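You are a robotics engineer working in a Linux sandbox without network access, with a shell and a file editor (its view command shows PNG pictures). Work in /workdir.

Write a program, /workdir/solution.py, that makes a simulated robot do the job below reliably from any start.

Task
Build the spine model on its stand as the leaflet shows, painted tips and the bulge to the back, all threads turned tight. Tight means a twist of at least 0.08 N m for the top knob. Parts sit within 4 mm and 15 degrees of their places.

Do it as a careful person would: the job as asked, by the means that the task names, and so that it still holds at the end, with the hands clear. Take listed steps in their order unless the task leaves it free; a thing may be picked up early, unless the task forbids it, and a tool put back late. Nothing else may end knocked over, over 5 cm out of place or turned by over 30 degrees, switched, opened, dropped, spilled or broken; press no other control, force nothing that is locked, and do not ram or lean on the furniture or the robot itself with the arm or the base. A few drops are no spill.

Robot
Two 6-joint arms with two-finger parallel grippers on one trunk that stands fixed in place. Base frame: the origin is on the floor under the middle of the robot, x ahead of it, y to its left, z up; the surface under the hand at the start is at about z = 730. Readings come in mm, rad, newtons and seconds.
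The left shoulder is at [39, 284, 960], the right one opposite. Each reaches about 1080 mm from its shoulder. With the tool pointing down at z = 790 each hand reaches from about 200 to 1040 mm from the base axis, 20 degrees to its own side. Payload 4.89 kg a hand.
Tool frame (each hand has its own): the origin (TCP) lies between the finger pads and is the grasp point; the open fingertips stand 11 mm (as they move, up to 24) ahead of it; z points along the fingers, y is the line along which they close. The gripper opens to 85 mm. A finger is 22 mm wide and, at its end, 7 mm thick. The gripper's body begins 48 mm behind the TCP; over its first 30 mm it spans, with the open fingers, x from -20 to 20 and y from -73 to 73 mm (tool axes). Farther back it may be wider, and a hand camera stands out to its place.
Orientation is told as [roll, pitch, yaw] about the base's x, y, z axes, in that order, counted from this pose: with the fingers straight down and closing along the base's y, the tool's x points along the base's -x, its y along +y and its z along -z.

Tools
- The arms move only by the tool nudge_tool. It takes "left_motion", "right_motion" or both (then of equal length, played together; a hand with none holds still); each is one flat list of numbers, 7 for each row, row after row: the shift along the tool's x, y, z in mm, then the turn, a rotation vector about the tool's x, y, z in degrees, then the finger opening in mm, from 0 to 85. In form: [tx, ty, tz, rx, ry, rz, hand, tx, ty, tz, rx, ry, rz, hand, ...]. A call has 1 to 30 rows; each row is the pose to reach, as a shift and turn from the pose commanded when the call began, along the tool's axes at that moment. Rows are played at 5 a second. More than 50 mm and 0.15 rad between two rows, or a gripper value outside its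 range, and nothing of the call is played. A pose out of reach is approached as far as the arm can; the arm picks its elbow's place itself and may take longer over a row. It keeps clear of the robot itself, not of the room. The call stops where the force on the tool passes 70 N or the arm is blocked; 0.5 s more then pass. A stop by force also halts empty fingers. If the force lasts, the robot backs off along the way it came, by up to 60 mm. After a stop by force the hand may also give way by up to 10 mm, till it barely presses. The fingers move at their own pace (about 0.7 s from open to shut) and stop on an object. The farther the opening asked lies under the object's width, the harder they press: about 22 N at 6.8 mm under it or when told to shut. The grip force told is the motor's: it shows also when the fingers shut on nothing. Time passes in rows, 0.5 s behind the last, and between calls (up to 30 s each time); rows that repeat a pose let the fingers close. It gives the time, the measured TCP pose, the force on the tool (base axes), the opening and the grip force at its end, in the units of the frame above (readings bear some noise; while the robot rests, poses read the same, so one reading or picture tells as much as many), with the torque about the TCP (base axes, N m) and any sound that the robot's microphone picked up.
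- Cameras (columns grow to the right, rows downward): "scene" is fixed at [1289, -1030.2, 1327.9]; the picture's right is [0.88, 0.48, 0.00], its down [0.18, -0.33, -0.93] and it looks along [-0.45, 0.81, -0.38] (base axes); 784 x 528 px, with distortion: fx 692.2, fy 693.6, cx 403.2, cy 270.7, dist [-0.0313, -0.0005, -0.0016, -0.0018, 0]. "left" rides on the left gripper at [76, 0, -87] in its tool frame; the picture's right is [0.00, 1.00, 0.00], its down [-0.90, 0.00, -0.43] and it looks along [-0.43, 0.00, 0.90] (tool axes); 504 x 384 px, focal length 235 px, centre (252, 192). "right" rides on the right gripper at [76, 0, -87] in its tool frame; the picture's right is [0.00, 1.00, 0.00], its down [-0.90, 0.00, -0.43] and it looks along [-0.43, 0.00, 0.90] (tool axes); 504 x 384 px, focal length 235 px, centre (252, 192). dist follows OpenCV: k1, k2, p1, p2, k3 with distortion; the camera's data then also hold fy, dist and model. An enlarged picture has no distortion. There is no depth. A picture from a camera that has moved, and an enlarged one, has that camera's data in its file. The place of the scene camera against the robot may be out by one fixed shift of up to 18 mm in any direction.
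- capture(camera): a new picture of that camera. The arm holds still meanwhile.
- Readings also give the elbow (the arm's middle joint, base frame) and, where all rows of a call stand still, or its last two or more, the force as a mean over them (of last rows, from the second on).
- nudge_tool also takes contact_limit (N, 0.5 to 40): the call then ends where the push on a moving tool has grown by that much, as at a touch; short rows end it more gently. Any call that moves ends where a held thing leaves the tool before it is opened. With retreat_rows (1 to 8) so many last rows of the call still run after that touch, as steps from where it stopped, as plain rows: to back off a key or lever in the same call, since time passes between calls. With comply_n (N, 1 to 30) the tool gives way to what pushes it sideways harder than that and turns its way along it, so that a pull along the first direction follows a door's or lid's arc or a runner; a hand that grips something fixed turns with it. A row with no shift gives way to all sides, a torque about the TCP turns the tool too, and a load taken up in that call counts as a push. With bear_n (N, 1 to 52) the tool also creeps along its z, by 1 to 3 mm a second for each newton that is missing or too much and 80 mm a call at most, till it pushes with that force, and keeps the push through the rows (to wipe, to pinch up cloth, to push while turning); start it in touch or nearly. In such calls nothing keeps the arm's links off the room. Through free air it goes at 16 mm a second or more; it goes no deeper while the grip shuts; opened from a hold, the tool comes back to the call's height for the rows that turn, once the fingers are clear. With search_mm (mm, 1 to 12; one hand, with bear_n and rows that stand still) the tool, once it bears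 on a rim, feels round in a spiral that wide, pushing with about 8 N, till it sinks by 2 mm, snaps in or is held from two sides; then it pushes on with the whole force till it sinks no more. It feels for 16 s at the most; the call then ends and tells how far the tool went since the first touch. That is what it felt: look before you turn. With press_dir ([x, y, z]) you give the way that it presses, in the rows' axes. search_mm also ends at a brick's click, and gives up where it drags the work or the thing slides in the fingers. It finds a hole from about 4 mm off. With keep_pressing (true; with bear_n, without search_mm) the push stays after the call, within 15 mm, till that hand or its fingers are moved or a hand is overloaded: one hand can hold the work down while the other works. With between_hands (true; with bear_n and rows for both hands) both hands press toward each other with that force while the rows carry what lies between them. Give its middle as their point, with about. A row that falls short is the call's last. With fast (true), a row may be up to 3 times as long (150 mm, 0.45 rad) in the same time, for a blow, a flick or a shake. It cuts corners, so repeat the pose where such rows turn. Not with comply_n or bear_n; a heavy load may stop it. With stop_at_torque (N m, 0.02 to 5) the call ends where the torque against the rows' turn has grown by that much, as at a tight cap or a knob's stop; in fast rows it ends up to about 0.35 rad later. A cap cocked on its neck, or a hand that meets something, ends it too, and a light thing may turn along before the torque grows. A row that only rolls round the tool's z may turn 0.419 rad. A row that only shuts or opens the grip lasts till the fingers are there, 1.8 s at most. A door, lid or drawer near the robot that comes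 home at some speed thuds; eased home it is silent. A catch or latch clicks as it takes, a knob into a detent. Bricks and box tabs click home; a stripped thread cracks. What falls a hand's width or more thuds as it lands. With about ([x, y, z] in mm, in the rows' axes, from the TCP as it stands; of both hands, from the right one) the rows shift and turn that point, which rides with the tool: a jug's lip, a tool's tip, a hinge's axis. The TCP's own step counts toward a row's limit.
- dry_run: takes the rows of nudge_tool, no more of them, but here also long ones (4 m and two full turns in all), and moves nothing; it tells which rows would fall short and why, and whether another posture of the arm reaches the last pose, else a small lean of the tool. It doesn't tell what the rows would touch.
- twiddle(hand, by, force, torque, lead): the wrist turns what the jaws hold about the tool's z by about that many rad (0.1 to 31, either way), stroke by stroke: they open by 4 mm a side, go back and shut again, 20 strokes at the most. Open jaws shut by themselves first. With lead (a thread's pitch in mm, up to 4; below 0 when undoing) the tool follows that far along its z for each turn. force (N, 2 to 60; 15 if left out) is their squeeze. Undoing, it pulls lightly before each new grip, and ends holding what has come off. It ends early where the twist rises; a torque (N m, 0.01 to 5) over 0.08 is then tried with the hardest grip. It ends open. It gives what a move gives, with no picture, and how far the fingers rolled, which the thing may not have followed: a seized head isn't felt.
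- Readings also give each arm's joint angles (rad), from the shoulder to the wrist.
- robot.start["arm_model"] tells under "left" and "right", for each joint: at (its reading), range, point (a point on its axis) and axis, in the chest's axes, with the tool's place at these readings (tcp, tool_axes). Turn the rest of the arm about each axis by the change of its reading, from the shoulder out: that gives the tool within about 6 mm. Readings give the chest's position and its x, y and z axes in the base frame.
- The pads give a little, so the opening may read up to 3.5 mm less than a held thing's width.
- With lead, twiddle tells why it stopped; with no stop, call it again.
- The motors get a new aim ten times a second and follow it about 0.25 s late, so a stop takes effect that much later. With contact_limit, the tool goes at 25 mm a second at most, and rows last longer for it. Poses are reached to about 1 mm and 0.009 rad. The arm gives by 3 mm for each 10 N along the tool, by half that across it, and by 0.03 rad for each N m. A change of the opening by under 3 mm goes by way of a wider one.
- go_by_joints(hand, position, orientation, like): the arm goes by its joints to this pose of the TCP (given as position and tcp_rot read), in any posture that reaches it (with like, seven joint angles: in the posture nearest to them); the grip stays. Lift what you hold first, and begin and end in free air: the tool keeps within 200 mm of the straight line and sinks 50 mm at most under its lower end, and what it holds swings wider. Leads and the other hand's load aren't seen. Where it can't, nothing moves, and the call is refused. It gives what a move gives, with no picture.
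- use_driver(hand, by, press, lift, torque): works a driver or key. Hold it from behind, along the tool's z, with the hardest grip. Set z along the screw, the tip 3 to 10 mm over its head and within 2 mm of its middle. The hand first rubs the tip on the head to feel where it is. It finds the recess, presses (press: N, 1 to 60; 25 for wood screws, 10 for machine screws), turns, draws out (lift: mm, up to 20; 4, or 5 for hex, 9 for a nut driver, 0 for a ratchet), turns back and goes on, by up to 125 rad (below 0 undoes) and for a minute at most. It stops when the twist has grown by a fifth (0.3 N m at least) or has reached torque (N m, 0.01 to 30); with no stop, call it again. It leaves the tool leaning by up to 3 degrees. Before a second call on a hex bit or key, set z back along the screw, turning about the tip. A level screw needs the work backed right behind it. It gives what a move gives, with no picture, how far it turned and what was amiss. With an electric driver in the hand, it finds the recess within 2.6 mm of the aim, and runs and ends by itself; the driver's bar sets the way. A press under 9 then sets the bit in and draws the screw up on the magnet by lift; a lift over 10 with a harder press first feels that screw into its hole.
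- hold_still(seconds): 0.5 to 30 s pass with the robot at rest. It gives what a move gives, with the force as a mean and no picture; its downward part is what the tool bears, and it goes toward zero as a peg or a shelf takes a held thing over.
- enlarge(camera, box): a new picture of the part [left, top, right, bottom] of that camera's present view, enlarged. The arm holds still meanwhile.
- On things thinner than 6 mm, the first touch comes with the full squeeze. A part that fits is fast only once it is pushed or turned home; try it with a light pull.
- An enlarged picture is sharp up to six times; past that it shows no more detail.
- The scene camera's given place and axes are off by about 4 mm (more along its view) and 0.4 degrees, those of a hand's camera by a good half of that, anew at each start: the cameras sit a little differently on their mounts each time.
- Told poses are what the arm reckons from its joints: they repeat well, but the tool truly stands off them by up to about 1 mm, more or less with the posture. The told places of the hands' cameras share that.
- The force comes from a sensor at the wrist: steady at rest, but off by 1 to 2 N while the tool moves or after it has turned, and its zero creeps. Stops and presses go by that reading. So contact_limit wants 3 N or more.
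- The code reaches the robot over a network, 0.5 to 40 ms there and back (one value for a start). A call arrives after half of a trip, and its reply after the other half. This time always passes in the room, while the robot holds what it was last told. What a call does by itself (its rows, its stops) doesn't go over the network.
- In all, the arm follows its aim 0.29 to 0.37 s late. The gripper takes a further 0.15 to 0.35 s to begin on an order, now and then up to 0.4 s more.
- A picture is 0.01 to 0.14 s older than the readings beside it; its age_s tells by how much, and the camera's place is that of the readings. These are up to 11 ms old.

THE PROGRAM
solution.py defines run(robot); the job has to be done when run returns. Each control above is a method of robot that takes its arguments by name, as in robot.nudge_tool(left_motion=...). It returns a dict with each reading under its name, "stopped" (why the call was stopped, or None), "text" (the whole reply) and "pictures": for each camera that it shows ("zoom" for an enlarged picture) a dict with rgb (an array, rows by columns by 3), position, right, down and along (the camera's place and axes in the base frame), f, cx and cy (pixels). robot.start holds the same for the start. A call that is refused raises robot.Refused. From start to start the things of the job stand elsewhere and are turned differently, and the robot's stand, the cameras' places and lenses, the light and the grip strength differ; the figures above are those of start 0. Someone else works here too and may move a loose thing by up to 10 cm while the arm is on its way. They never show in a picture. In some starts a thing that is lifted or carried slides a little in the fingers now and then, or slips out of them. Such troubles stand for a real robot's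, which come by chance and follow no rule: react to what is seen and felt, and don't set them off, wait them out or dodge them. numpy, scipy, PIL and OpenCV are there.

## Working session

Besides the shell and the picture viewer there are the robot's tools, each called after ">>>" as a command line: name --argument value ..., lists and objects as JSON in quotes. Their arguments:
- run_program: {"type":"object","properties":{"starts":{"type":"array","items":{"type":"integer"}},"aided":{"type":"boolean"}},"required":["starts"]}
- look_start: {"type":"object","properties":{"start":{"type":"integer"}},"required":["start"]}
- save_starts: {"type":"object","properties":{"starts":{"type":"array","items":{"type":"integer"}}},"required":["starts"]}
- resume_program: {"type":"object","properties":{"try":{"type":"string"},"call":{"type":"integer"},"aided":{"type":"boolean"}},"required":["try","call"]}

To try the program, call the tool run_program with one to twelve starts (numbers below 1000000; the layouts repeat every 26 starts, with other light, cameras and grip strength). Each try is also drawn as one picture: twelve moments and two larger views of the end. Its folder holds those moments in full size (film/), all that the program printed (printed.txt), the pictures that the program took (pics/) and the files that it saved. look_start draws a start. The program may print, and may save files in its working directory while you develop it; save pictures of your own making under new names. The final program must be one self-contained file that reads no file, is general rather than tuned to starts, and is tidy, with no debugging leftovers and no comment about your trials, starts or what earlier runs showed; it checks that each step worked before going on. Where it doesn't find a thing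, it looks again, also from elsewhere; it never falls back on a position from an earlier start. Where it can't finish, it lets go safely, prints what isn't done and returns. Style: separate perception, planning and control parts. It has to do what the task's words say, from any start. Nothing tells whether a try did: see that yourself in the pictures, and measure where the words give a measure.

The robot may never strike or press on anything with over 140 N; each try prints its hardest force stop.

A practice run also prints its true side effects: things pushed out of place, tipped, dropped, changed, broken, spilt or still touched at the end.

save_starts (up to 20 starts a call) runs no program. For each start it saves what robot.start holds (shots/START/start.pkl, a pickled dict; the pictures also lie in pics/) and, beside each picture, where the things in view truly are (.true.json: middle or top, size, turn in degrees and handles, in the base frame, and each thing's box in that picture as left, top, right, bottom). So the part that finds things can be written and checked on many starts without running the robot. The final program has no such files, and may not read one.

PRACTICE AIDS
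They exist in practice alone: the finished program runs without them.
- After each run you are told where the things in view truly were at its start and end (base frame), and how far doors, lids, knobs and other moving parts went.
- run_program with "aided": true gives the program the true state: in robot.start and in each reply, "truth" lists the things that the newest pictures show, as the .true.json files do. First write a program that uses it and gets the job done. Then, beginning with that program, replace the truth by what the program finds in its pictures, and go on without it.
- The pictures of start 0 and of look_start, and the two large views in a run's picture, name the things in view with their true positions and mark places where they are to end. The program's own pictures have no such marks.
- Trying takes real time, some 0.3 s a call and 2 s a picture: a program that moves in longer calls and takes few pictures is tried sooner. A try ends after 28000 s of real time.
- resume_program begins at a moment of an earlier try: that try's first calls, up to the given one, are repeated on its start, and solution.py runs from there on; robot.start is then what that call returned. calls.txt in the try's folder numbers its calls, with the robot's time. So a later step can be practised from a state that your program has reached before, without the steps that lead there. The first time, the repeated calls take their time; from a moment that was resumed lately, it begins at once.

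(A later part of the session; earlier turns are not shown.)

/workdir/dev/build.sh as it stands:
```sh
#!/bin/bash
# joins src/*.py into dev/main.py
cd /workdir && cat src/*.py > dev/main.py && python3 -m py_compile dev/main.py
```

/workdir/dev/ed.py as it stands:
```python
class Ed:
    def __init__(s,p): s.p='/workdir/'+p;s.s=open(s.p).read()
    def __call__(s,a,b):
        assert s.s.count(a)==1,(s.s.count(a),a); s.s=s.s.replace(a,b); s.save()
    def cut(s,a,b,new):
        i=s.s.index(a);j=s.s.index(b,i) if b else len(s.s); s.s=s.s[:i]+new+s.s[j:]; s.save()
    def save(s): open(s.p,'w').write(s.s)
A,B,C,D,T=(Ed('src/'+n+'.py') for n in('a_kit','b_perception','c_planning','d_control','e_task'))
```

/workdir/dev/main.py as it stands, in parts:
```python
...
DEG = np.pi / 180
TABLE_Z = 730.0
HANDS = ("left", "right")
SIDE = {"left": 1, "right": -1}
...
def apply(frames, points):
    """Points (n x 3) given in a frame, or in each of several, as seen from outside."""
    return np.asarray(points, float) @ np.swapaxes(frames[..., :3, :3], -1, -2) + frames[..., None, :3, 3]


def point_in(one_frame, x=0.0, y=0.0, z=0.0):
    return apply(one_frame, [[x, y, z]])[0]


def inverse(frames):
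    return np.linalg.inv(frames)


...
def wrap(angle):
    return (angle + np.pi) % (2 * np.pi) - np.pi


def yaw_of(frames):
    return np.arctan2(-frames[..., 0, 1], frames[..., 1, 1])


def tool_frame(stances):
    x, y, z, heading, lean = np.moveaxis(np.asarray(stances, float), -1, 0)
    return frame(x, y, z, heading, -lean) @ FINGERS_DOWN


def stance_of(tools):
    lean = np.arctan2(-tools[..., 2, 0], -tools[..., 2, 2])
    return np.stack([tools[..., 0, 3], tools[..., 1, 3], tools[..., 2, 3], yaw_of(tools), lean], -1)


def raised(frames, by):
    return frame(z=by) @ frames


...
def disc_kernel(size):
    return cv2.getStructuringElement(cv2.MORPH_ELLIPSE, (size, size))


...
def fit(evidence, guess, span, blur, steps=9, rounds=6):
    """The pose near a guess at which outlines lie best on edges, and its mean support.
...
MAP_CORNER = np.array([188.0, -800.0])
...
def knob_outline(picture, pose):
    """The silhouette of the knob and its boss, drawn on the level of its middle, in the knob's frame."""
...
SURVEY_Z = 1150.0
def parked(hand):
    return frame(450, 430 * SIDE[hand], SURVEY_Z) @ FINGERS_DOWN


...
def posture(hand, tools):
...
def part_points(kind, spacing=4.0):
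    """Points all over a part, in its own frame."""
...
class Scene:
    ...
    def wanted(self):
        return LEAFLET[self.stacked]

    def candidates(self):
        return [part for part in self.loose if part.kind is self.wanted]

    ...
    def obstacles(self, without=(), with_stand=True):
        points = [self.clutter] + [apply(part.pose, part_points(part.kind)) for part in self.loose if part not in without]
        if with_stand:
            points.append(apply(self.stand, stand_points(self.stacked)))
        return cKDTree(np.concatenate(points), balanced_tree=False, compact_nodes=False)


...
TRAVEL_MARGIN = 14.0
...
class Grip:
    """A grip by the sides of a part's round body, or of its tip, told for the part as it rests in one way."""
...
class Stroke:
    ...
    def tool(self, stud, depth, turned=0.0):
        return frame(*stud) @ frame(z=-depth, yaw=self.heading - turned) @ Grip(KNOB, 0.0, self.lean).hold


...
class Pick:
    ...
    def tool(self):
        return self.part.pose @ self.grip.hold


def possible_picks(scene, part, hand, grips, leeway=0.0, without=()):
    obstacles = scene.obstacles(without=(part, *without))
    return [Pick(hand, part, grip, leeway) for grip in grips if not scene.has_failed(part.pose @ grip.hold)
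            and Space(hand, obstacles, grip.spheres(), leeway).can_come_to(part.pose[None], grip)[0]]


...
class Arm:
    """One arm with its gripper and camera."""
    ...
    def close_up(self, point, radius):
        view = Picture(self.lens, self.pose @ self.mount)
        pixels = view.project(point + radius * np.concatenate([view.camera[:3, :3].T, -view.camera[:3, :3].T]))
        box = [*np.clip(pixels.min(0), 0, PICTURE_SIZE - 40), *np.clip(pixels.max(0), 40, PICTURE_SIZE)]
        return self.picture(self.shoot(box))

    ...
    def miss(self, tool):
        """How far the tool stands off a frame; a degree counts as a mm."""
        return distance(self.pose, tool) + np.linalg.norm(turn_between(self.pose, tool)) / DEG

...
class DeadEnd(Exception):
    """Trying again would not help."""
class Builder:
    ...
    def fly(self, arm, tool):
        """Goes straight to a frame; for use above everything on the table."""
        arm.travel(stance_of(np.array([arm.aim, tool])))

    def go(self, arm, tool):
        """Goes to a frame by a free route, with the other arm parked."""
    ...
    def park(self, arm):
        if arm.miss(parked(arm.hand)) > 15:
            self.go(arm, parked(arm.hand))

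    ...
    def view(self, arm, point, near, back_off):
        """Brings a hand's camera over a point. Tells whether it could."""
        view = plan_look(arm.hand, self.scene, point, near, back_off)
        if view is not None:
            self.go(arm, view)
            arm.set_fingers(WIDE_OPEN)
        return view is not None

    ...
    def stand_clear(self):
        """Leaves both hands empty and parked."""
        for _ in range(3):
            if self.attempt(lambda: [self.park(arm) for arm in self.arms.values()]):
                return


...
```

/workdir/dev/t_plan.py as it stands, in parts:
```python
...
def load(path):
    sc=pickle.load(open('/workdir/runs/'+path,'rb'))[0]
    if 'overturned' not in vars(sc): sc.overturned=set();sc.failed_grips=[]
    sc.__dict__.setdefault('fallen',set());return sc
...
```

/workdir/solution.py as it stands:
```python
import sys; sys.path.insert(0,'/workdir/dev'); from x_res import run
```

```bash
cd /workdir/dev && python3 - <<'EOF'
from ed import *
B("""        outline = apply(resting, knob_outline(picture, footing @ resting))
        return fit([(picture, outline, 1)], footing, [reach, reach, 0, 4 * reach * DEG], reach / 5, steps=5, rounds=rounds)
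""","""        evidence = [(picture, apply(resting, knob_outline(picture, footing @ resting)), 1)]
        return fit(evidence, footing, [reach, reach, 0, 4 * reach * DEG], reach / 5, steps=5, rounds=rounds)
""")
B("""    _, labels, stats, centres = cv2.connectedComponentsWithStats(cv2.erode((strengths > 0).astype(np.uint8), disc_kernel(3)))
""","""    painted = cv2.erode((strengths > 0).astype(np.uint8), disc_kernel(3))
    _, labels, stats, centres = cv2.connectedComponentsWithStats(painted)
""")
C("""    balls += [(end + offset * across, 58) for offset in (55, 110)] + [(wrist + offset * link, 58) for offset in (-105, -50, 10)]
""","""    balls += [(end + offset * across, 58) for offset in (55, 110)]
    balls += [(wrist + offset * link, 58) for offset in (-105, -50, 10)]
""")
C("""    spheres += [[0, y, -66, 21] for y in np.linspace(-52, 52, 7)] + [[0, y, -90, 24] for y in (-40, 40)] + [[0, 0, -100, 38]]
""","""    spheres += [[0, y, -66, 21] for y in np.linspace(-52, 52, 7)]
    spheres += [[0, -40, -90, 24], [0, 40, -90, 24], [0, 0, -100, 38]]
""")
C("""    layers = [np.insert(MAP_CORNER + cell * (np.argwhere((heights > z) & (beside <= z + cell)) + 0.5), 2, TABLE_Z + z + cell, 1)
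              for z in np.arange(0, heights.max() + cell, cell)]
    return np.concatenate(layers)
""","""    layers = []
    for z in np.arange(0, heights.max() + cell, cell):
        exposed = np.argwhere((heights > z) & (beside <= z + cell))
        layers.append(np.insert(MAP_CORNER + cell * (exposed + 0.5), 2, TABLE_Z + z + cell, 1))
    return np.concatenate(layers)
""")
C("""        points = [self.clutter] + [apply(part.pose, part_points(part.kind)) for part in self.loose if part not in without]
""","""        points = [self.clutter]
        points += [apply(part.pose, part_points(part.kind)) for part in self.loose if part not in without]
""")
C("""            nearest = self.obstacles.query(centres[:, group], distance_upper_bound=radii[group].max(initial=0) + TRAVEL_MARGIN)[0]
""","""            limit = radii[group].max(initial=0) + TRAVEL_MARGIN
            nearest = self.obstacles.query(centres[:, group], distance_upper_bound=limit)[0]
""")
C("""    return [Grip(part.kind, turn * DEG, lean * DEG, part.quarters) for lean in (24, 36, 42, 48) for turn in range(0, 360, 4)]
""","""    return [Grip(part.kind, turn * DEG, lean * DEG, part.quarters)
            for lean in (24, 36, 42, 48) for turn in range(0, 360, 4)]
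""")
C("""            turn = np.abs(posture(pick.hand, poses @ pick.grip.hold).heading - posture(pick.hand, pick.tool[None]).heading)
            return poses[np.argmin(turn + 2 * np.abs(wrap(yaw_of(poses) - yaw_of(scene.stand))))]
""","""            turn = posture(pick.hand, poses @ pick.grip.hold).heading - posture(pick.hand, pick.tool[None]).heading
            return poses[np.argmin(np.abs(turn) + 2 * np.abs(wrap(yaw_of(poses) - yaw_of(scene.stand))))]
""")
C("""    return [pick for hand in HANDS for part in parts for pick in possible_picks(scene, part, hand, grips[part], leeway, without)]
""","""    return [pick for hand in HANDS for part in parts
            for pick in possible_picks(scene, part, hand, grips[part], leeway, without)]
""")
T("""                self.fly(arm, tool_frame([x - back - nearer, SIDE[arm.hand] * (y + out - nearer), SURVEY_Z, 0, lean * DEG]))
""","""                place = x - back - nearer, SIDE[arm.hand] * (y + out - nearer), SURVEY_Z
                self.fly(arm, tool_frame([*place, 0, lean * DEG]))
""")
T("""            aside = max(60 * arm.aim[:3, 1] * [[1], [-1]], key=lambda shift: np.linalg.norm(point + shift - point_in(stand)))
            if self.view(arm, point + aside, arm.aim, back_off):
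""","""            sides = point + 60 * arm.aim[:3, 1] * [[1], [-1]]
            if self.view(arm, max(sides, key=lambda side: np.linalg.norm(side - point_in(stand))), arm.aim, back_off):
""")
T("""            raise DeadEnd(f"the {scene.wanted.name} " + ("cannot be reached" if scene.candidates() else "is nowhere to be seen"))
""","""            trouble = "cannot be reached" if scene.candidates() else "is nowhere to be seen"
            raise DeadEnd(f"the {scene.wanted.name} {trouble}")
""")
T("""        if arm.miss(parked(arm.hand)) > 15:
            self.go(arm, parked(arm.hand))
""","""        if arm.miss(parked(arm.hand)) < 15:
            return
        if self.scene.stand is None:
            self.fly(arm, raised(arm.aim, SURVEY_Z - arm.aim[2, 3]))
            self.fly(arm, parked(arm.hand))
        else:
            self.go(arm, parked(arm.hand))
""")
T("""            if scene.stand is not None:
                self.park(arm)
            self.fly(arm, raised(arm.aim, SURVEY_Z - arm.aim[2, 3]))
            self.fly(arm, parked(arm.hand))
""","""            self.park(arm)
""")
T("""            raise DeadEnd("the knob is on the stud, but does not come down tight")
""","""            raise DeadEnd("the knob is on the stud, but does not come down tight")
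        self.screwing = None
""")
T("""Still to do: {left}.")
    builder.stand_clear()""","""Still to do: {left}.")
    finally:
        builder.stand_clear()""")
EOF
cd /workdir && bash dev/build.sh && python3 dev/lint.py && cp dev/main.py solution.py && python3 -c "
for l in (5,6,7,8,9,10,12,15,17,18,20,21,22,24): print(l, 1014+l if (1014+l)%26==l else None, end='; ')"
```

```text
unused def run 2044
0 []
5 1019; 6 1020; 7 1021; 8 1022; 9 1023; 10 1024; 12 1026; 15 1029; 17 1031; 18 1032; 20 1034; 21 1035; 22 1036; 24 1038; 
```

>>> run_program --starts '[1019,1020,1021,1022,1023,1024,1026]'

```text
start 1019: the program ran to its end; ended at 1197 s after 583 calls; force stops 0; side effects: none; picture: runs/027_start1019/film.png
truly, at the start (base frame, mm): large disc middle [726.0, -312.0, 735.0], turned -104.0 degrees; red marked vertebra middle [477.0, -6.0, 745.0], turned -147.0 degrees; bulging disc middle [669.0, -215.0, 735.0], turned -138.0 degrees; orange marked vertebra middle [348.0, 39.0, 745.0], turned -180.0 degrees; large disc middle [821.0, -169.0, 735.0], turned 128.0 degrees; yellow marked vertebra middle [509.0, -159.0, 744.0], turned 37.0 degrees; large disc middle [580.0, -229.0, 735.0], turned 146.0 degrees; green marked vertebra middle [558.0, 237.0, 744.0], turned 144.0 degrees; large disc middle [829.0, -286.0, 735.0], turned 36.0 degrees; teal marked vertebra middle [640.0, 162.0, 743.0], turned 56.0 degrees; small disc middle [763.0, 84.0, 734.0], turned 96.0 degrees; blue marked vertebra middle [413.0, -90.0, 742.0], turned 71.0 degrees; small disc middle [869.0, -38.0, 734.0], turned 69.0 degrees; purple marked vertebra middle [560.0, 79.0, 741.0], turned 87.0 degrees; small disc middle [888.0, -128.0, 734.0], turned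 63.0 degrees; top knob middle [788.0, -250.0, 737.0], turned 145.0 degrees
truly, at the end (base frame, mm): large disc middle [670.0, -58.0, 928.0], turned -45.0 degrees; red marked vertebra middle [689.0, -40.0, 844.0], turned -45.0 degrees; bulging disc middle [674.0, -56.0, 855.0], turned -45.0 degrees; orange marked vertebra middle [686.0, -43.0, 877.0], turned -45.0 degrees; large disc middle [678.0, -52.0, 819.0], turned 134.0 degrees; yellow marked vertebra middle [686.0, -43.0, 911.0], turned -45.0 degrees; large disc middle [670.0, -59.0, 891.0], turned 135.0 degrees; green marked vertebra middle [688.0, -40.0, 944.0], turned -44.0 degrees; large disc middle [673.0, -55.0, 964.0], turned 135.0 degrees; teal marked vertebra middle [692.0, -36.0, 977.0], turned -44.0 degrees; small disc middle [677.0, -51.0, 997.0], turned 134.0 degrees; blue marked vertebra middle [696.0, -34.0, 1010.0], turned -46.0 degrees; small disc middle [680.0, -48.0, 1057.0], turned -43.0 degrees; purple marked vertebra middle [697.0, -32.0, 1041.0], turned -43.0 degrees; small disc middle [680.0, -48.0, 1028.0], turned -45.0 degrees; top knob middle [680.0, -48.0, 1070.0], turned -161.0 degrees
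Setback: the fingers met something on their way to the L5 (red tip).
Setback: something lies where the L1 (teal tip) was to be set down.
The spine model is built and its knob is tight.

start 1020: the program ran to its end; ended at 1308 s after 631 calls; force stops 0; side effects: none; picture: runs/027_start1020/film.png
truly, at the start (base frame, mm): large disc middle [786.0, -333.0, 735.0], turned -96.0 degrees; red marked vertebra middle [677.0, -177.0, 745.0], turned -38.0 degrees; bulging disc middle [918.0, -237.0, 735.0], turned -142.0 degrees; orange marked vertebra middle [403.0, 29.0, 745.0], turned 160.0 degrees; large disc middle [702.0, -291.0, 735.0], turned 101.0 degrees; yellow marked vertebra middle [583.0, -108.0, 744.0], turned -135.0 degrees; large disc middle [794.0, -229.0, 735.0], turned -144.0 degrees; green marked vertebra middle [706.0, 216.0, 744.0], turned -20.0 degrees; large disc middle [835.0, -138.0, 735.0], turned -45.0 degrees; teal marked vertebra middle [628.0, 75.0, 743.0], turned 17.0 degrees; small disc middle [915.0, -13.0, 734.0], turned 154.0 degrees; blue marked vertebra middle [518.0, -10.0, 742.0], turned -139.0 degrees; small disc middle [981.0, -175.0, 734.0], turned -54.0 degrees; purple marked vertebra middle [494.0, 99.0, 741.0], turned -38.0 degrees; small disc middle [901.0, -329.0, 734.0], turned -25.0 degrees; top knob middle [885.0, -170.0, 737.0], turned -110.0 degrees
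truly, at the end (base frame, mm): large disc middle [742.0, -59.0, 928.0], turned -43.0 degrees; red marked vertebra middle [760.0, -40.0, 844.0], turned -45.0 degrees; bulging disc middle [744.0, -56.0, 855.0], turned -45.0 degrees; orange marked vertebra middle [757.0, -43.0, 877.0], turned -45.0 degrees; large disc middle [741.0, -59.0, 891.0], turned 129.0 degrees; yellow marked vertebra middle [757.0, -43.0, 911.0], turned -45.0 degrees; large disc middle [745.0, -54.0, 964.0], turned 136.0 degrees; green marked vertebra middle [759.0, -40.0, 945.0], turned -44.0 degrees; large disc middle [748.0, -51.0, 819.0], turned -45.0 degrees; teal marked vertebra middle [763.0, -36.0, 977.0], turned -44.0 degrees; small disc middle [748.0, -51.0, 997.0], turned 135.0 degrees; blue marked vertebra middle [766.0, -34.0, 1010.0], turned -45.0 degrees; small disc middle [752.0, -48.0, 1057.0], turned 134.0 degrees; purple marked vertebra middle [767.0, -31.0, 1041.0], turned -45.0 degrees; small disc middle [751.0, -48.0, 1028.0], turned -45.0 degrees; top knob middle [751.0, -48.0, 1070.0], turned -85.0 degrees
Setback: a part slipped out of the right hand.
The spine model is built and its knob is tight.

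start 1021: the program ran to its end; ended at 1290 s after 588 calls; force stops 0; side effects: none; picture: runs/027_start1021/film.png
truly, at the start (base frame, mm): large disc middle [714.0, -321.0, 735.0], turned -153.0 degrees; red marked vertebra middle [619.0, 73.0, 745.0], turned 171.0 degrees; bulging disc middle [865.0, -235.0, 735.0], turned -142.0 degrees; orange marked vertebra middle [429.0, 6.0, 745.0], turned 44.0 degrees; large disc middle [802.0, -260.0, 735.0], turned 152.0 degrees; yellow marked vertebra middle [591.0, -141.0, 744.0], turned 147.0 degrees; large disc middle [472.0, -103.0, 735.0], turned 146.0 degrees; green marked vertebra middle [760.0, 357.0, 744.0], turned -26.0 degrees; large disc middle [852.0, 32.0, 735.0], turned 106.0 degrees; teal marked vertebra middle [478.0, 114.0, 743.0], turned 131.0 degrees; small disc middle [885.0, -158.0, 734.0], turned -16.0 degrees; blue marked vertebra middle [534.0, -36.0, 742.0], turned -72.0 degrees; small disc middle [934.0, -80.0, 734.0], turned 62.0 degrees; purple marked vertebra middle [726.0, 137.0, 741.0], turned 54.0 degrees; small disc middle [979.0, -162.0, 734.0], turned 119.0 degrees; top knob middle [693.0, -194.0, 737.0], turned 160.0 degrees
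truly, at the end (base frame, mm): large disc middle [740.0, -60.0, 891.0], turned 135.0 degrees; red marked vertebra middle [760.0, -40.0, 844.0], turned -45.0 degrees; bulging disc middle [745.0, -55.0, 855.0], turned -45.0 degrees; orange marked vertebra middle [757.0, -44.0, 877.0], turned -45.0 degrees; large disc middle [741.0, -59.0, 928.0], turned -44.0 degrees; yellow marked vertebra middle [755.0, -42.0, 911.0], turned -42.0 degrees; large disc middle [749.0, -52.0, 819.0], turned 134.0 degrees; green marked vertebra middle [758.0, -40.0, 945.0], turned -44.0 degrees; large disc middle [744.0, -55.0, 964.0], turned 136.0 degrees; teal marked vertebra middle [762.0, -36.0, 977.0], turned -44.0 degrees; small disc middle [749.0, -49.0, 1028.0], turned -45.0 degrees; blue marked vertebra middle [766.0, -33.0, 1010.0], turned -45.0 degrees; small disc middle [751.0, -48.0, 1057.0], turned -46.0 degrees; purple marked vertebra middle [767.0, -31.0, 1041.0], turned -45.0 degrees; small disc middle [748.0, -52.0, 997.0], turned 137.0 degrees; top knob middle [751.0, -48.0, 1070.0], turned -173.0 degrees
The spine model is built and its knob is tight.

start 1022: the program ran to its end; ended at 1630 s after 783 calls; force stops 0; side effects: none; picture: runs/027_start1022/film.png
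truly, at the start (base frame, mm): large disc middle [861.0, -174.0, 735.0], turned 138.0 degrees; red marked vertebra middle [533.0, 38.0, 745.0], turned -45.0 degrees; bulging disc middle [798.0, -220.0, 735.0], turned 148.0 degrees; orange marked vertebra middle [385.0, 2.0, 745.0], turned 131.0 degrees; large disc middle [961.0, -253.0, 735.0], turned -161.0 degrees; yellow marked vertebra middle [495.0, -98.0, 744.0], turned 34.0 degrees; large disc middle [731.0, -263.0, 735.0], turned -170.0 degrees; green marked vertebra middle [688.0, 224.0, 744.0], turned -93.0 degrees; large disc middle [851.0, -265.0, 735.0], turned 114.0 degrees; teal marked vertebra middle [620.0, 136.0, 743.0], turned -44.0 degrees; small disc middle [651.0, -295.0, 734.0], turned 162.0 degrees; blue marked vertebra middle [609.0, -226.0, 742.0], turned 149.0 degrees; small disc middle [759.0, 69.0, 734.0], turned 42.0 degrees; purple marked vertebra middle [447.0, 113.0, 741.0], turned 10.0 degrees; small disc middle [845.0, 22.0, 734.0], turned 47.0 degrees; top knob middle [813.0, -133.0, 737.0], turned 41.0 degrees
truly, at the end (base frame, mm): large disc middle [677.0, -52.0, 819.0], turned 132.0 degrees; red marked vertebra middle [689.0, -40.0, 844.0], turned -45.0 degrees; bulging disc middle [674.0, -55.0, 855.0], turned -47.0 degrees; orange marked vertebra middle [686.0, -43.0, 877.0], turned -45.0 degrees; large disc middle [674.0, -55.0, 964.0], turned 142.0 degrees; yellow marked vertebra middle [685.0, -43.0, 911.0], turned -42.0 degrees; large disc middle [670.0, -60.0, 891.0], turned 135.0 degrees; green marked vertebra middle [689.0, -42.0, 945.0], turned -49.0 degrees; large disc middle [672.0, -58.0, 928.0], turned 135.0 degrees; teal marked vertebra middle [693.0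, -37.0, 977.0], turned -45.0 degrees; small disc middle [679.0, -51.0, 997.0], turned 135.0 degrees; blue marked vertebra middle [697.0, -36.0, 1010.0], turned -49.0 degrees; small disc middle [680.0, -49.0, 1028.0], turned 135.0 degrees; purple marked vertebra middle [696.0, -31.0, 1041.0], turned -41.0 degrees; small disc middle [682.0, -48.0, 1057.0], turned 136.0 degrees; top knob middle [680.0, -48.0, 1070.0], turned 64.0 degrees
Setback: the blue disc did not go onto the bar.
Setback: a part slipped out of the right hand.
Setback: the blue disc did not go onto the bar.
Setback: a part slipped out of the right hand.
Setback: the grey disc did not go onto the bar.
Setback: a part slipped out of the right hand.
The spine model is built and its knob is tight.

start 1023: the program ran to its end; ended at 1259 s after 610 calls; force stops 0; side effects: none; picture: runs/027_start1023/film.png
truly, at the start (base frame, mm): large disc middle [762.0, -196.0, 735.0], turned -136.0 degrees; red marked vertebra middle [549.0, 46.0, 745.0], turned 20.0 degrees; bulging disc middle [695.0, -306.0, 735.0], turned -148.0 degrees; orange marked vertebra middle [350.0, 27.0, 745.0], turned -65.0 degrees; large disc middle [836.0, -217.0, 735.0], turned 1.0 degrees; yellow marked vertebra middle [543.0, -127.0, 744.0], turned -37.0 degrees; large disc middle [855.0, -124.0, 735.0], turned -151.0 degrees; green marked vertebra middle [533.0, 225.0, 744.0], turned -45.0 degrees; large disc middle [741.0, 66.0, 735.0], turned 38.0 degrees; teal marked vertebra middle [682.0, 212.0, 743.0], turned -25.0 degrees; small disc middle [647.0, -190.0, 734.0], turned 56.0 degrees; blue marked vertebra middle [439.0, -73.0, 742.0], turned 61.0 degrees; small disc middle [887.0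, -49.0, 734.0], turned 69.0 degrees; purple marked vertebra middle [449.0, 129.0, 741.0], turned 36.0 degrees; small disc middle [893.0, -269.0, 734.0], turned -41.0 degrees; top knob middle [787.0, 28.0, 737.0], turned -159.0 degrees
truly, at the end (base frame, mm): large disc middle [669.0, -59.0, 891.0], turned 135.0 degrees; red marked vertebra middle [688.0, -39.0, 844.0], turned -45.0 degrees; bulging disc middle [673.0, -55.0, 855.0], turned -46.0 degrees; orange marked vertebra middle [685.0, -43.0, 877.0], turned -45.0 degrees; large disc middle [670.0, -58.0, 928.0], turned -45.0 degrees; yellow marked vertebra middle [685.0, -43.0, 911.0], turned -45.0 degrees; large disc middle [676.0, -51.0, 819.0], turned 134.0 degrees; green marked vertebra middle [688.0, -40.0, 944.0], turned -44.0 degrees; large disc middle [674.0, -55.0, 964.0], turned -45.0 degrees; teal marked vertebra middle [692.0, -36.0, 977.0], turned -45.0 degrees; small disc middle [677.0, -51.0, 997.0], turned 135.0 degrees; blue marked vertebra middle [695.0, -33.0, 1010.0], turned -47.0 degrees; small disc middle [679.0, -48.0, 1057.0], turned -44.0 degrees; purple marked vertebra middle [696.0, -32.0, 1041.0], turned -47.0 degrees; small disc middle [680.0, -48.0, 1028.0], turned -45.0 degrees; top knob middle [680.0, -48.0, 1070.0], turned -83.0 degrees
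Setback: the fingers met something on their way to the blue disc.
Setback: the fingers did not close on the T11 (purple tip).
The spine model is built and its knob is tight.

start 1024: the program ran to its end; ended at 1234 s after 623 calls; force stops 0; side effects: none; picture: runs/027_start1024/film.png
truly, at the start (base frame, mm): large disc middle [920.0, -169.0, 735.0], turned 139.0 degrees; red marked vertebra middle [601.0, 78.0, 745.0], turned -58.0 degrees; bulging disc middle [839.0, -254.0, 735.0], turned -76.0 degrees; orange marked vertebra middle [351.0, 16.0, 745.0], turned -79.0 degrees; large disc middle [835.0, -86.0, 735.0], turned 19.0 degrees; yellow marked vertebra middle [513.0, -176.0, 744.0], turned -28.0 degrees; large disc middle [670.0, -267.0, 735.0], turned 131.0 degrees; green marked vertebra middle [603.0, 239.0, 744.0], turned 39.0 degrees; large disc middle [497.0, -51.0, 735.0], turned -144.0 degrees; teal marked vertebra middle [736.0, 202.0, 743.0], turned -17.0 degrees; small disc middle [781.0, -129.0, 734.0], turned -62.0 degrees; blue marked vertebra middle [412.0, -109.0, 742.0], turned -167.0 degrees; small disc middle [717.0, 89.0, 734.0], turned -33.0 degrees; purple marked vertebra middle [466.0, 101.0, 741.0], turned -176.0 degrees; small disc middle [875.0, -346.0, 734.0], turned -80.0 degrees; top knob middle [707.0, -348.0, 737.0], turned 146.0 degrees
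truly, at the end (base frame, mm): large disc middle [677.0, -52.0, 819.0], turned 134.0 degrees; red marked vertebra middle [689.0, -40.0, 844.0], turned -45.0 degrees; bulging disc middle [674.0, -56.0, 855.0], turned -47.0 degrees; orange marked vertebra middle [685.0, -43.0, 877.0], turned -45.0 degrees; large disc middle [670.0, -59.0, 928.0], turned -46.0 degrees; yellow marked vertebra middle [686.0, -44.0, 911.0], turned -45.0 degrees; large disc middle [670.0, -59.0, 892.0], turned 134.0 degrees; green marked vertebra middle [687.0, -41.0, 945.0], turned -46.0 degrees; large disc middle [674.0, -55.0, 964.0], turned 135.0 degrees; teal marked vertebra middle [692.0, -36.0, 977.0], turned -45.0 degrees; small disc middle [680.0, -49.0, 1028.0], turned -46.0 degrees; blue marked vertebra middle [695.0, -33.0, 1010.0], turned -45.0 degrees; small disc middle [680.0, -49.0, 1057.0], turned -46.0 degrees; purple marked vertebra middle [695.0, -31.0, 1041.0], turned -40.0 degrees; small disc middle [678.0, -51.0, 997.0], turned -46.0 degrees; top knob middle [680.0, -48.0, 1070.0], turned -146.0 degrees
Setback: a part slipped out of the right hand.
The spine model is built and its knob is tight.

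start 1026: the program ran to its end; ended at 1219 s after 585 calls; force stops 0; side effects: none; picture: runs/027_start1026/film.png
truly, at the start (base frame, mm): large disc middle [930.0, -88.0, 735.0], turned 20.0 degrees; red marked vertebra middle [560.0, 68.0, 745.0], turned -56.0 degrees; bulging disc middle [861.0, -38.0, 735.0], turned -161.0 degrees; orange marked vertebra middle [400.0, 78.0, 745.0], turned -60.0 degrees; large disc middle [855.0, -246.0, 735.0], turned -42.0 degrees; yellow marked vertebra middle [584.0, -80.0, 744.0], turned -47.0 degrees; large disc middle [711.0, -221.0, 735.0], turned 7.0 degrees; green marked vertebra middle [770.0, 192.0, 744.0], turned -63.0 degrees; large disc middle [1013.0, -157.0, 735.0], turned 94.0 degrees; teal marked vertebra middle [631.0, 159.0, 743.0], turned -149.0 degrees; small disc middle [756.0, -267.0, 734.0], turned 55.0 degrees; blue marked vertebra middle [468.0, -23.0, 742.0], turned -25.0 degrees; small disc middle [811.0, -175.0, 734.0], turned 106.0 degrees; purple marked vertebra middle [512.0, 189.0, 741.0], turned 116.0 degrees; small disc middle [624.0, -203.0, 734.0], turned -157.0 degrees; top knob middle [863.0, -130.0, 737.0], turned -2.0 degrees
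truly, at the end (base frame, mm): large disc middle [706.0, -23.0, 928.0], turned -46.0 degrees; red marked vertebra middle [724.0, -5.0, 844.0], turned -45.0 degrees; bulging disc middle [709.0, -20.0, 855.0], turned -45.0 degrees; orange marked vertebra middle [721.0, -8.0, 877.0], turned -45.0 degrees; large disc middle [706.0, -24.0, 892.0], turned -46.0 degrees; yellow marked vertebra middle [721.0, -7.0, 911.0], turned -44.0 degrees; large disc middle [713.0, -16.0, 819.0], turned -46.0 degrees; green marked vertebra middle [723.0, -5.0, 945.0], turned -44.0 degrees; large disc middle [710.0, -20.0, 964.0], turned 135.0 degrees; teal marked vertebra middle [728.0, -2.0, 977.0], turned -45.0 degrees; small disc middle [715.0, -14.0, 1028.0], turned 135.0 degrees; blue marked vertebra middle [730.0, 2.0, 1010.0], turned -44.0 degrees; small disc middle [713.0, -16.0, 997.0], turned 134.0 degrees; purple marked vertebra middle [732.0, 4.0, 1041.0], turned -46.0 degrees; small disc middle [716.0, -13.0, 1057.0], turned 134.0 degrees; top knob middle [716.0, -13.0, 1070.0], turned 35.0 degrees
Setback: the fingers met something on their way to the L5 (red tip).
The spine model is built and its knob is tight.
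```

```bash
cd /workdir/runs/027_start1022 && ls . pics | head -30; cat printed.txt; head -5 calls.txt | cut -c1-300; wc calls.txt
```

```text
.:
calls.txt
film
film.png
pics
printed.txt
solution.py

pics:
000_left.json
000_left.png
000_right.json
000_right.png
000_scene.json
000_scene.png
001_left.json
001_left.png
002_right.json
002_right.png
012_left.json
012_left.png
014_left.json
014_left.png
016_left.json
016_left.png
017_zoom.json
017_zoom.png
018_zoom.json
018_zoom.png
019_zoom.json
Setback: the blue disc did not go onto the bar.
Setback: a part slipped out of the right hand.
Setback: the blue disc did not go onto the bar.
Setback: a part slipped out of the right hand.
Setback: the grey disc did not go onto the bar.
Setback: a part slipped out of the right hand.
The spine model is built and its knob is tight.
1 0.1 s capture
2 0.1 s capture
3 1.8 s nudge_tool
4 4.1 s nudge_tool
5 5.0 s nudge_tool
  783  3132 17733 calls.txt
```

View /workdir/runs/027_start1022/film.png

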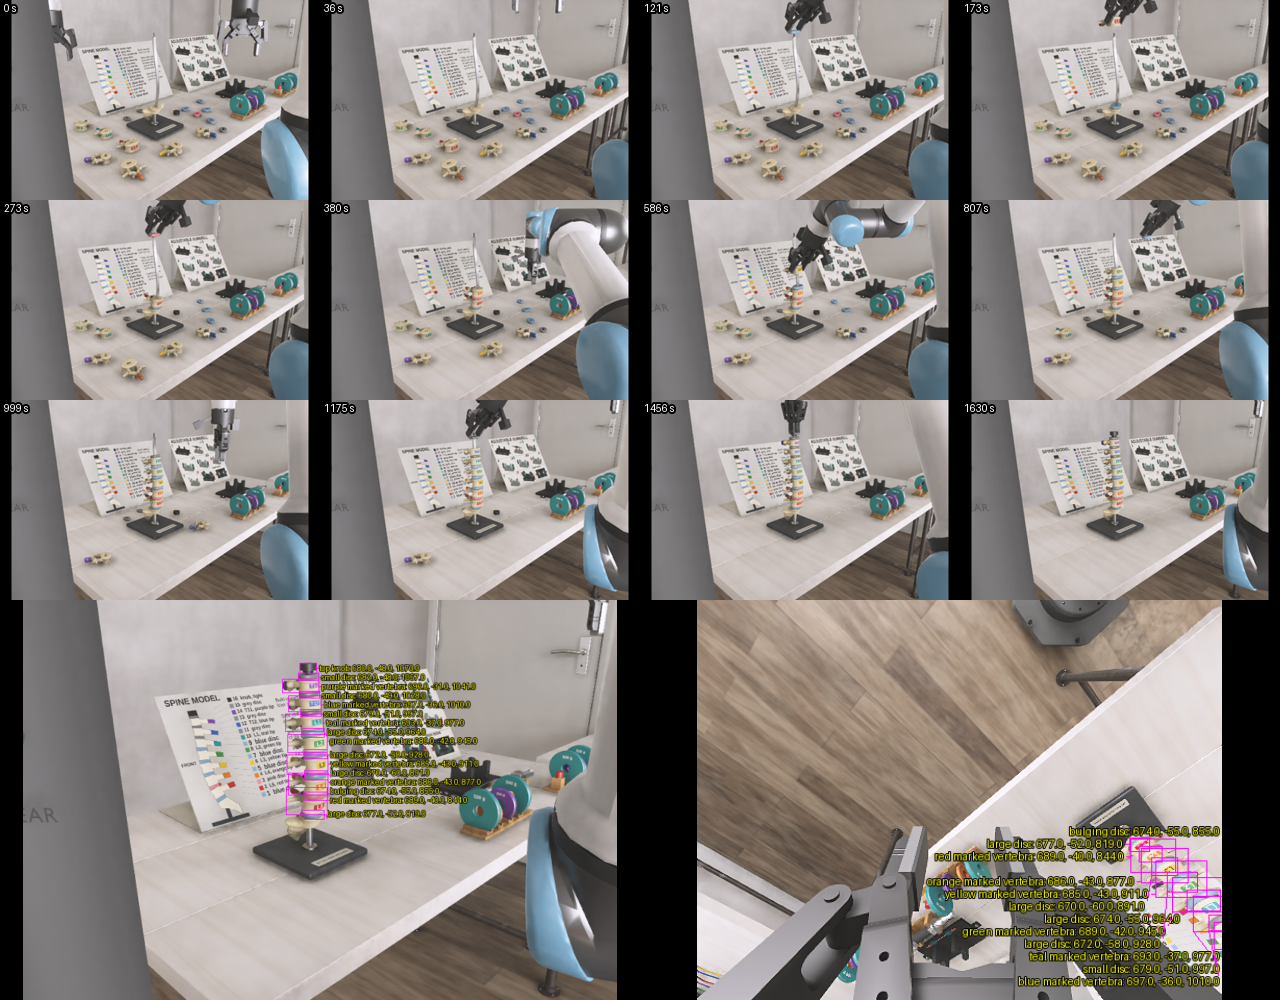

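```bash
cd /workdir && cp solution.py dev/final_v1.py && echo "import sys; sys.path.insert(0,'/workdir/dev'); from harness import run" > solution.py; cat dev/lg
```

```text
#!/bin/bash
# lg RUN PATTERN BEFORE AFTER [max]
grep -E -m ${5:-9} -B$3 -A$4 "$2" /workdir/runs/$1/log.txt | sed -E "s/^ *//; s/'contact_limit'/cl/; s/ nudge//; s/\{\} //; s/(\] \[[^]]*\]) \[[^]]*\]/\1/; s/stopped in row/STOP/; s/\((left|right) hand\): //; s/the force on the tool changed.*//; s/,//g" | grep -v -E "enlarge|capture" | cut -c1-${W:-150}
```

>>> run_program --starts '[1022]'

```text
start 1022: the program ran to its end; ended at 1305 s after 594 calls; force stops 0; side effects: none; picture: runs/028_start1022/film.png
truly, at the start (base frame, mm): large disc middle [861.0, -174.0, 735.0], turned 138.0 degrees; red marked vertebra middle [533.0, 38.0, 745.0], turned -45.0 degrees; bulging disc middle [798.0, -220.0, 735.0], turned 148.0 degrees; orange marked vertebra middle [385.0, 2.0, 745.0], turned 131.0 degrees; large disc middle [961.0, -253.0, 735.0], turned -161.0 degrees; yellow marked vertebra middle [495.0, -98.0, 744.0], turned 34.0 degrees; large disc middle [731.0, -263.0, 735.0], turned -170.0 degrees; green marked vertebra middle [688.0, 224.0, 744.0], turned -93.0 degrees; large disc middle [851.0, -265.0, 735.0], turned 114.0 degrees; teal marked vertebra middle [620.0, 136.0, 743.0], turned -44.0 degrees; small disc middle [651.0, -295.0, 734.0], turned 162.0 degrees; blue marked vertebra middle [609.0, -226.0, 742.0], turned 149.0 degrees; small disc middle [759.0, 69.0, 734.0], turned 42.0 degrees; purple marked vertebra middle [447.0, 113.0, 741.0], turned 10.0 degrees; small disc middle [845.0, 22.0, 734.0], turned 47.0 degrees; top knob middle [813.0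, -133.0, 737.0], turned 41.0 degrees
truly, at the end (base frame, mm): large disc middle [678.0, -52.0, 819.0], turned 135.0 degrees; red marked vertebra middle [689.0, -40.0, 844.0], turned -45.0 degrees; bulging disc middle [673.0, -55.0, 855.0], turned -38.0 degrees; orange marked vertebra middle [685.0, -42.0, 877.0], turned -41.0 degrees; large disc middle [675.0, -55.0, 964.0], turned -46.0 degrees; yellow marked vertebra middle [687.0, -44.0, 911.0], turned -51.0 degrees; large disc middle [670.0, -60.0, 892.0], turned 135.0 degrees; green marked vertebra middle [688.0, -40.0, 945.0], turned -46.0 degrees; large disc middle [672.0, -58.0, 928.0], turned 135.0 degrees; teal marked vertebra middle [692.0, -37.0, 978.0], turned -45.0 degrees; small disc middle [678.0, -51.0, 997.0], turned 134.0 degrees; blue marked vertebra middle [696.0, -34.0, 1010.0], turned -45.0 degrees; small disc middle [681.0, -48.0, 1057.0], turned 135.0 degrees; purple marked vertebra middle [697.0, -32.0, 1041.0], turned -45.0 degrees; small disc middle [680.0, -49.0, 1028.0], turned 135.0 degrees; top knob middle [680.0, -48.0, 1070.0], turned 65.0 degrees
319 Setback: a part slipped out of the right hand.
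386 Setback: a part slipped out of the right hand.
593 The spine model is built and its knob is tight.
```

```bash
cd /workdir/runs/027_start1022 && python3 - <<'EOF'
import json,glob,os
L=[l.split() for l in open('calls.txt')]
prev=0
for l in L:
    if l[3]!='nudge_tool' and int(l[0])>100:
        n=int(l[0]); f=glob.glob(f'pics/{n:03d}_*.json')
        p=json.load(open(f[0]))['position'] if f else None
        print(n,l[1],n-prev,[round(x) for x in p] if p else None,end=' | ');prev=n
EOF
echo; grep -E "=> (enter|lower|leave|feel)|measure|\{'" ../028_start1022/log.txt | grep -v nudge
```

```text
103 100.7 103 None | 128 158.6 25 None | 133 167.8 5 None | 150 215.2 17 None | 191 305.1 41 None | 194 308.6 3 None | 197 311.9 3 None | 201 321.6 4 None | 206 330.7 5 None | 223 379.8 17 None | 262 454.4 39 None | 265 462.4 3 None | 280 490.1 15 None | 283 494.0 3 None | 286 497.9 3 None | 289 502.5 3 None | 311 553.4 22 None | 316 562.0 5 None | 332 603.5 16 None | 346 626.3 14 None | 366 675.3 20 None | 371 683.9 5 None | 386 724.7 15 None | 400 751.4 14 None | 439 825.2 39 None | 442 829.1 3 None | 445 833.0 3 None | 449 838.7 4 None | 472 892.1 23 None | 477 900.7 5 None | 492 938.9 15 None | 509 979.3 17 None | 520 1000.4 11 None | 524 1010.2 4 None | 529 1019.0 5 None | 546 1057.4 17 None | 588 1135.6 42 None | 591 1138.9 3 None | 594 1142.2 3 None | 598 1149.6 4 None | 617 1194.9 19 None | 622 1203.6 5 None | 628 1213.8 6 None | 632 1225.8 4 None | 637 1234.4 5 None | 650 1266.0 13 None | 667 1304.9 17 None | 
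[90 t=53] measure_stand right
     {'right': '[ 681.5  -48.6 1074. ] 45'}
    => enter True 19.2 [0. 0.]
    => lower True 261.7 [-0.26  0.  ]
[120 t=148] measure_stand left
     {'right': '[ 681.5  -48.6 1074. ] 45', 'left': '[ 680.3  -47.9 1074. ] 45'}
    => enter True 19.6 [0. 0.]
    => lower True 252.1 [0. 0.]
    => enter True 17.7 [-2.56  0.  ]
    => lower True 224.7 [-2.56  0.52]
    => enter True 18.7 [0. 0.]
    => lower True 215.5 [-0.4  0. ]
    => enter True 19.0 [0. 0.]
    => lower True 188.1 [0.   0.07]
    => enter True 19.3 [0. 0.]
    => lower True 175.1 [0.47 0.01]
    => enter True 18.6 [0. 0.]
    => lower True 151.6 [0. 0.]
    => enter True 19.2 [0. 0.]
    => lower True 141.9 [0. 0.]
    => enter True 19.3 [0. 0.]
    => lower True 114.8 [0. 0.]
    => enter True 18.7 [0. 0.]
    => lower True 105.6 [0. 0.]
    => enter True 18.4 [0. 0.]
    => lower True 80.9 [0. 0.]
    => enter True 18.8 [0. 0.]
    => lower True 72.8 [0. 0.]
    => enter True 19.0 [0. 0.]
    => lower True 49.6 [0. 0.]
    => enter True 18.8 [0. 0.]
    => lower True 42.1 [0. 0.]
    => enter True 19.4 [0. 0.]
    => lower True 21.1 [0. 0.]
    => enter True 0.0 4.5162422621274345 [ 680.66  -49.01 1074.  ]
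```

```bash
cd /workdir && sed -n 222,266p runs/027_start1022/calls.txt | awk '{printf "%s:%s ", $1,$2}'; echo; sed -n 400,440p runs/027_start1022/calls.txt | awk '{printf "%s:%s ", $1,$2}'; echo;  sed -n 546,590p runs/027_start1022/calls.txt | awk '{printf "%s:%s ", $1,$2}'; echo; sed -n 150,191p runs/027_start1022/calls.txt | awk '{printf "%s:%s ", $1,$2}'; cat dev/x_look.py; cat > dev/x_peek.py <<'EOF'
import numpy as np
from main import *
np.set_printoptions(precision=2,suppress=True,linewidth=170)
def run(robot):
    arms={h:Arm(robot,h) for h in HANDS}
    a=min(arms.values(),key=lambda a:a.width)
    print(robot.start['text'][:600])
    print(a.hand,a.width,stance_of(a.pose)/[1,1,1,DEG,DEG],a.force)
    r=robot.capture(camera=a.hand)
    for t in r.get('truth',[]):
        m=np.array(t.get('middle',[0,0,0]),float)
        if np.linalg.norm(m-point_in(a.pose))<60: print(t, apply(inverse(a.pose),[m]))
    a.close_up(point_in(a.pose,0,0,15),45)
    robot.enlarge(camera='scene',box=[330,20,460,150])
EOF
echo "import sys; sys.path.insert(0,'/workdir/dev'); from x_peek import run" > solution.py
```

```text
222:379.8 223:379.8 224:382.6 225:383.7 226:386.8 227:388.3 228:390.1 229:394.4 230:396.3 231:397.5 232:400.9 233:405.3 234:406.7 235:408.1 236:409.1 237:411.6 238:413.2 239:414.6 240:415.8 241:417.6 242:419.1 243:420.4 244:421.6 245:424.2 246:425.9 247:427.2 248:428.4 249:430.6 250:432.3 251:433.6 252:436.1 253:438.1 254:441.0 255:443.3 256:444.4 257:447.4 258:448.6 259:450.3 260:452.9 261:454.4 262:454.4 263:461.5 264:462.4 265:462.4 266:464.5 
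400:751.4 401:753.7 402:754.8 403:758.0 404:759.5 405:761.2 406:765.5 407:767.0 408:768.2 409:774.2 410:775.8 411:777.0 412:778.0 413:780.2 414:781.8 415:783.2 416:784.3 417:786.8 418:788.5 419:789.8 420:790.9 421:793.1 422:794.4 423:795.7 424:796.8 425:799.2 426:800.7 427:802.0 428:804.4 429:807.1 430:810.0 431:811.1 432:814.0 433:816.2 434:817.5 435:819.2 436:822.0 437:823.9 438:825.2 439:825.2 440:828.2 
546:1057.4 547:1059.7 548:1060.6 549:1063.7 550:1065.2 551:1067.0 552:1069.2 553:1071.9 554:1073.4 555:1074.5 556:1080.8 557:1082.4 558:1083.7 559:1084.7 560:1087.0 561:1088.7 562:1090.1 563:1091.3 564:1093.4 565:1094.8 566:1096.1 567:1097.3 568:1100.2 569:1102.1 570:1103.6 571:1104.7 572:1106.7 573:1108.2 574:1109.5 575:1111.9 576:1113.8 577:1116.7 578:1119.2 579:1120.3 580:1123.2 581:1125.0 582:1126.4 583:1128.1 584:1130.6 585:1132.7 586:1134.1 587:1135.6 588:1135.6 589:1138.0 590:1138.9 
150:215.2 151:218.6 152:219.7 153:222.8 154:224.3 155:226.1 156:228.7 157:232.4 158:235.2 159:236.3 160:239.7 161:241.3 162:242.6 163:243.6 164:246.0 165:247.6 166:248.9 167:250.1 168:252.8 169:254.4 170:255.7 171:256.9 172:259.2 173:260.8 174:262.1 175:263.5 176:269.1 177:270.6 178:271.9 179:272.9 180:275.3 181:279.4 182:283.5 183:287.7 184:289.8 185:293.7 186:295.1 187:296.8 188:300.4 189:304.2 190:305.1 191:305.1 import sys; sys.path.insert(0,'/workdir/dev')
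from harness import *
def run(robot):
    R,b=restore(robot,'015_start2/state88.pkl');sc=b.scene;sc.overturned=set();sc.failed_grips=[]
    arm=b.arms['left'];pics=[];pt=np.array([650,105,760.])
    for h,back in((0,0),(90,0),(-70,0),(0,170)):
        v=plan_look('left',sc,pt,tool_frame([650,105,850,h*DEG,0]),back)
        b.go(arm,v);arm.play([arm.aim]);p=arm.close_up(pt,62 if not back else 150)
        pics.append((dict(rgb=p.rgb,f=p.focal,cx=p.centre[0]+.5,cy=p.centre[1]+.5),p.camera))
    for t,pt in (([600,150,850,0,30*DEG],pt),([650,130,850,-90*DEG,35*DEG],pt),([560,50,770,-10*DEG,40*DEG],np.array([547,46,741.]))):
        b.go(arm,tool_frame(t));arm.play([arm.aim]);p=arm.close_up(pt,50)
        pics.append((dict(rgb=p.rgb,f=p.focal,cx=p.centre[0]+.5,cy=p.centre[1]+.5),p.camera))
    pickle.dump(pics,open('front.pkl','wb'))
    b.go(arm,parked('left'))
    try: b.fly(arm,tool_frame([1150,430,1150,0,0]))
    except Setback as e: print(e,arm.reading['stopped'],arm.reading['text'][:600])
    arm.play([arm.aim@frame(x=40)]);print(arm.pose[:3,3])
```

>>> resume_program --try "027_start1022" --call 233 --aided true

```text
start 1022: the program ran to its end; ended at 405 s after 5 calls; force stops 0; side effects: sp disc2 is still touched; picture: runs/029_start1022/film.png
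truly, at the start (base frame, mm): large disc middle [861.0, -174.0, 735.0], turned 138.0 degrees; red marked vertebra middle [533.0, 38.0, 745.0], turned -45.0 degrees; bulging disc middle [798.0, -220.0, 735.0], turned 148.0 degrees; orange marked vertebra middle [385.0, 2.0, 745.0], turned 131.0 degrees; large disc middle [961.0, -253.0, 735.0], turned -161.0 degrees; yellow marked vertebra middle [495.0, -98.0, 744.0], turned 34.0 degrees; large disc middle [731.0, -263.0, 735.0], turned -170.0 degrees; green marked vertebra middle [688.0, 224.0, 744.0], turned -93.0 degrees; large disc middle [851.0, -265.0, 735.0], turned 114.0 degrees; teal marked vertebra middle [620.0, 136.0, 743.0], turned -44.0 degrees; small disc middle [651.0, -295.0, 734.0], turned 162.0 degrees; blue marked vertebra middle [609.0, -226.0, 742.0], turned 149.0 degrees; small disc middle [759.0, 69.0, 734.0], turned 42.0 degrees; purple marked vertebra middle [447.0, 113.0, 741.0], turned 10.0 degrees; small disc middle [845.0, 22.0, 734.0], turned 47.0 degrees; top knob middle [813.0, -133.0, 737.0], turned 41.0 degrees
truly, at the end (base frame, mm): large disc middle [677.0, -52.0, 819.0], turned 134.0 degrees; red marked vertebra middle [688.0, -39.0, 844.0], turned -42.0 degrees; bulging disc middle [674.0, -55.0, 855.0], turned -45.0 degrees; orange marked vertebra middle [685.0, -42.0, 877.0], turned -43.0 degrees; large disc middle [681.0, -49.0, 1063.0], turned -54.0 degrees; yellow marked vertebra middle [495.0, -98.0, 744.0], turned 34.0 degrees; large disc middle [731.0, -263.0, 735.0], turned -170.0 degrees; green marked vertebra middle [688.0, 224.0, 744.0], turned -93.0 degrees; large disc middle [851.0, -265.0, 735.0], turned 114.0 degrees; teal marked vertebra middle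 [620.0, 136.0, 743.0], turned -44.0 degrees; small disc middle [651.0, -295.0, 734.0], turned 162.0 degrees; blue marked vertebra middle [609.0, -226.0, 742.0], turned 149.0 degrees; small disc middle [759.0, 69.0, 734.0], turned 42.0 degrees; purple marked vertebra middle [447.0, 113.0, 741.0], turned 10.0 degrees; small disc middle [845.0, 22.0, 734.0], turned 47.0 degrees; top knob middle [813.0, -133.0, 737.0], turned 41.0 degrees
t: 405.3
left_position: [448.7, 429.0, 1152.0]
left_tcp_rot: [0.004, -0.005, 0.002]
left_force: [-3.5, -1.3, 1.5]
left_moment: [0.22, -0.44, 0.06]
left_gripper_width: 62.3
left_grip_force: 0.1
left_joint angles: [-0.374, -0.305, 0.0, 1.805, 1.506, 1.573, -0.372]
left_elbow: [-56.1, 367.0, 1364.9]
right_position: [675.9, -54.9, 1083.4]
right_tcp_rot: [0.0, -0.7, 0.787]
right_force: [-1.2, -0.5, 0.2]
right_moment: [-0.03, 0.01, -0.02]
right_gripper_width: 44.3
right_grip_force: 41.2
right_joint angles: [0.227, 0.264, 0.0, 1.726, 2.611, 1.222, -0.447]
right_elbow: [166.0, -388.0, 1369.9]
right jo
right 44.3 [ 675.9   -54.9  1083.4    45.09   40.11] [-1.2 -0.5  0.2]
```

```bash
cd /workdir && cat > dev/x_peek.py <<'EOF'
import numpy as np
from main import *
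np.set_printoptions(precision=2,suppress=True,linewidth=170)
def run(robot):
    print(robot.start.get('stopped'),robot.start.get('heard'))
    arms={h:Arm(robot,h) for h in HANDS}
    a=arms['right']
    print(a.hand,a.width,stance_of(a.pose)/[1,1,1,DEG,DEG],a.force)
    a.close_up(point_in(a.pose,0,0,15),45)
EOF
```

```text
(no output)
```

>>> resume_program --try "027_start1022" --call 227 --aided true

```text
start 1022: the program ran to its end; ended at 388 s after 3 calls; force stops 0; side effects: sp disc2 is still touched; picture: runs/030_start1022/film.png
truly, at the start (base frame, mm): large disc middle [861.0, -174.0, 735.0], turned 138.0 degrees; red marked vertebra middle [533.0, 38.0, 745.0], turned -45.0 degrees; bulging disc middle [798.0, -220.0, 735.0], turned 148.0 degrees; orange marked vertebra middle [385.0, 2.0, 745.0], turned 131.0 degrees; large disc middle [961.0, -253.0, 735.0], turned -161.0 degrees; yellow marked vertebra middle [495.0, -98.0, 744.0], turned 34.0 degrees; large disc middle [731.0, -263.0, 735.0], turned -170.0 degrees; green marked vertebra middle [688.0, 224.0, 744.0], turned -93.0 degrees; large disc middle [851.0, -265.0, 735.0], turned 114.0 degrees; teal marked vertebra middle [620.0, 136.0, 743.0], turned -44.0 degrees; small disc middle [651.0, -295.0, 734.0], turned 162.0 degrees; blue marked vertebra middle [609.0, -226.0, 742.0], turned 149.0 degrees; small disc middle [759.0, 69.0, 734.0], turned 42.0 degrees; purple marked vertebra middle [447.0, 113.0, 741.0], turned 10.0 degrees; small disc middle [845.0, 22.0, 734.0], turned 47.0 degrees; top knob middle [813.0, -133.0, 737.0], turned 41.0 degrees
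truly, at the end (base frame, mm): large disc middle [677.0, -52.0, 819.0], turned 134.0 degrees; red marked vertebra middle [688.0, -39.0, 844.0], turned -42.0 degrees; bulging disc middle [674.0, -55.0, 855.0], turned -45.0 degrees; orange marked vertebra middle [685.0, -42.0, 877.0], turned -43.0 degrees; large disc middle [962.0, -253.0, 735.0], turned -160.0 degrees; yellow marked vertebra middle [495.0, -98.0, 744.0], turned 34.0 degrees; large disc middle [731.0, -263.0, 735.0], turned -170.0 degrees; green marked vertebra middle [688.0, 224.0, 744.0], turned -93.0 degrees; large disc middle [851.0, -265.0, 735.0], turned 114.0 degrees; teal marked vertebra middle [620.0, 136.0, 743.0], turned -44.0 degrees; small disc middle [651.0, -295.0, 734.0], turned 162.0 degrees; blue marked vertebra middle [609.0, -226.0, 742.0], turned 149.0 degrees; small disc middle [759.0, 69.0, 734.0], turned 42.0 degrees; purple marked vertebra middle [447.0, 113.0, 741.0], turned 10.0 degrees; small disc middle [845.0, 22.0, 734.0], turned 47.0 degrees; top knob middle [813.0, -133.0, 737.0], turned 41.0 degrees
None None
right 45.4 [ 958.5  -246.    755.2   -70.38   40.22] [ 0.  -0.1  0.5]
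```

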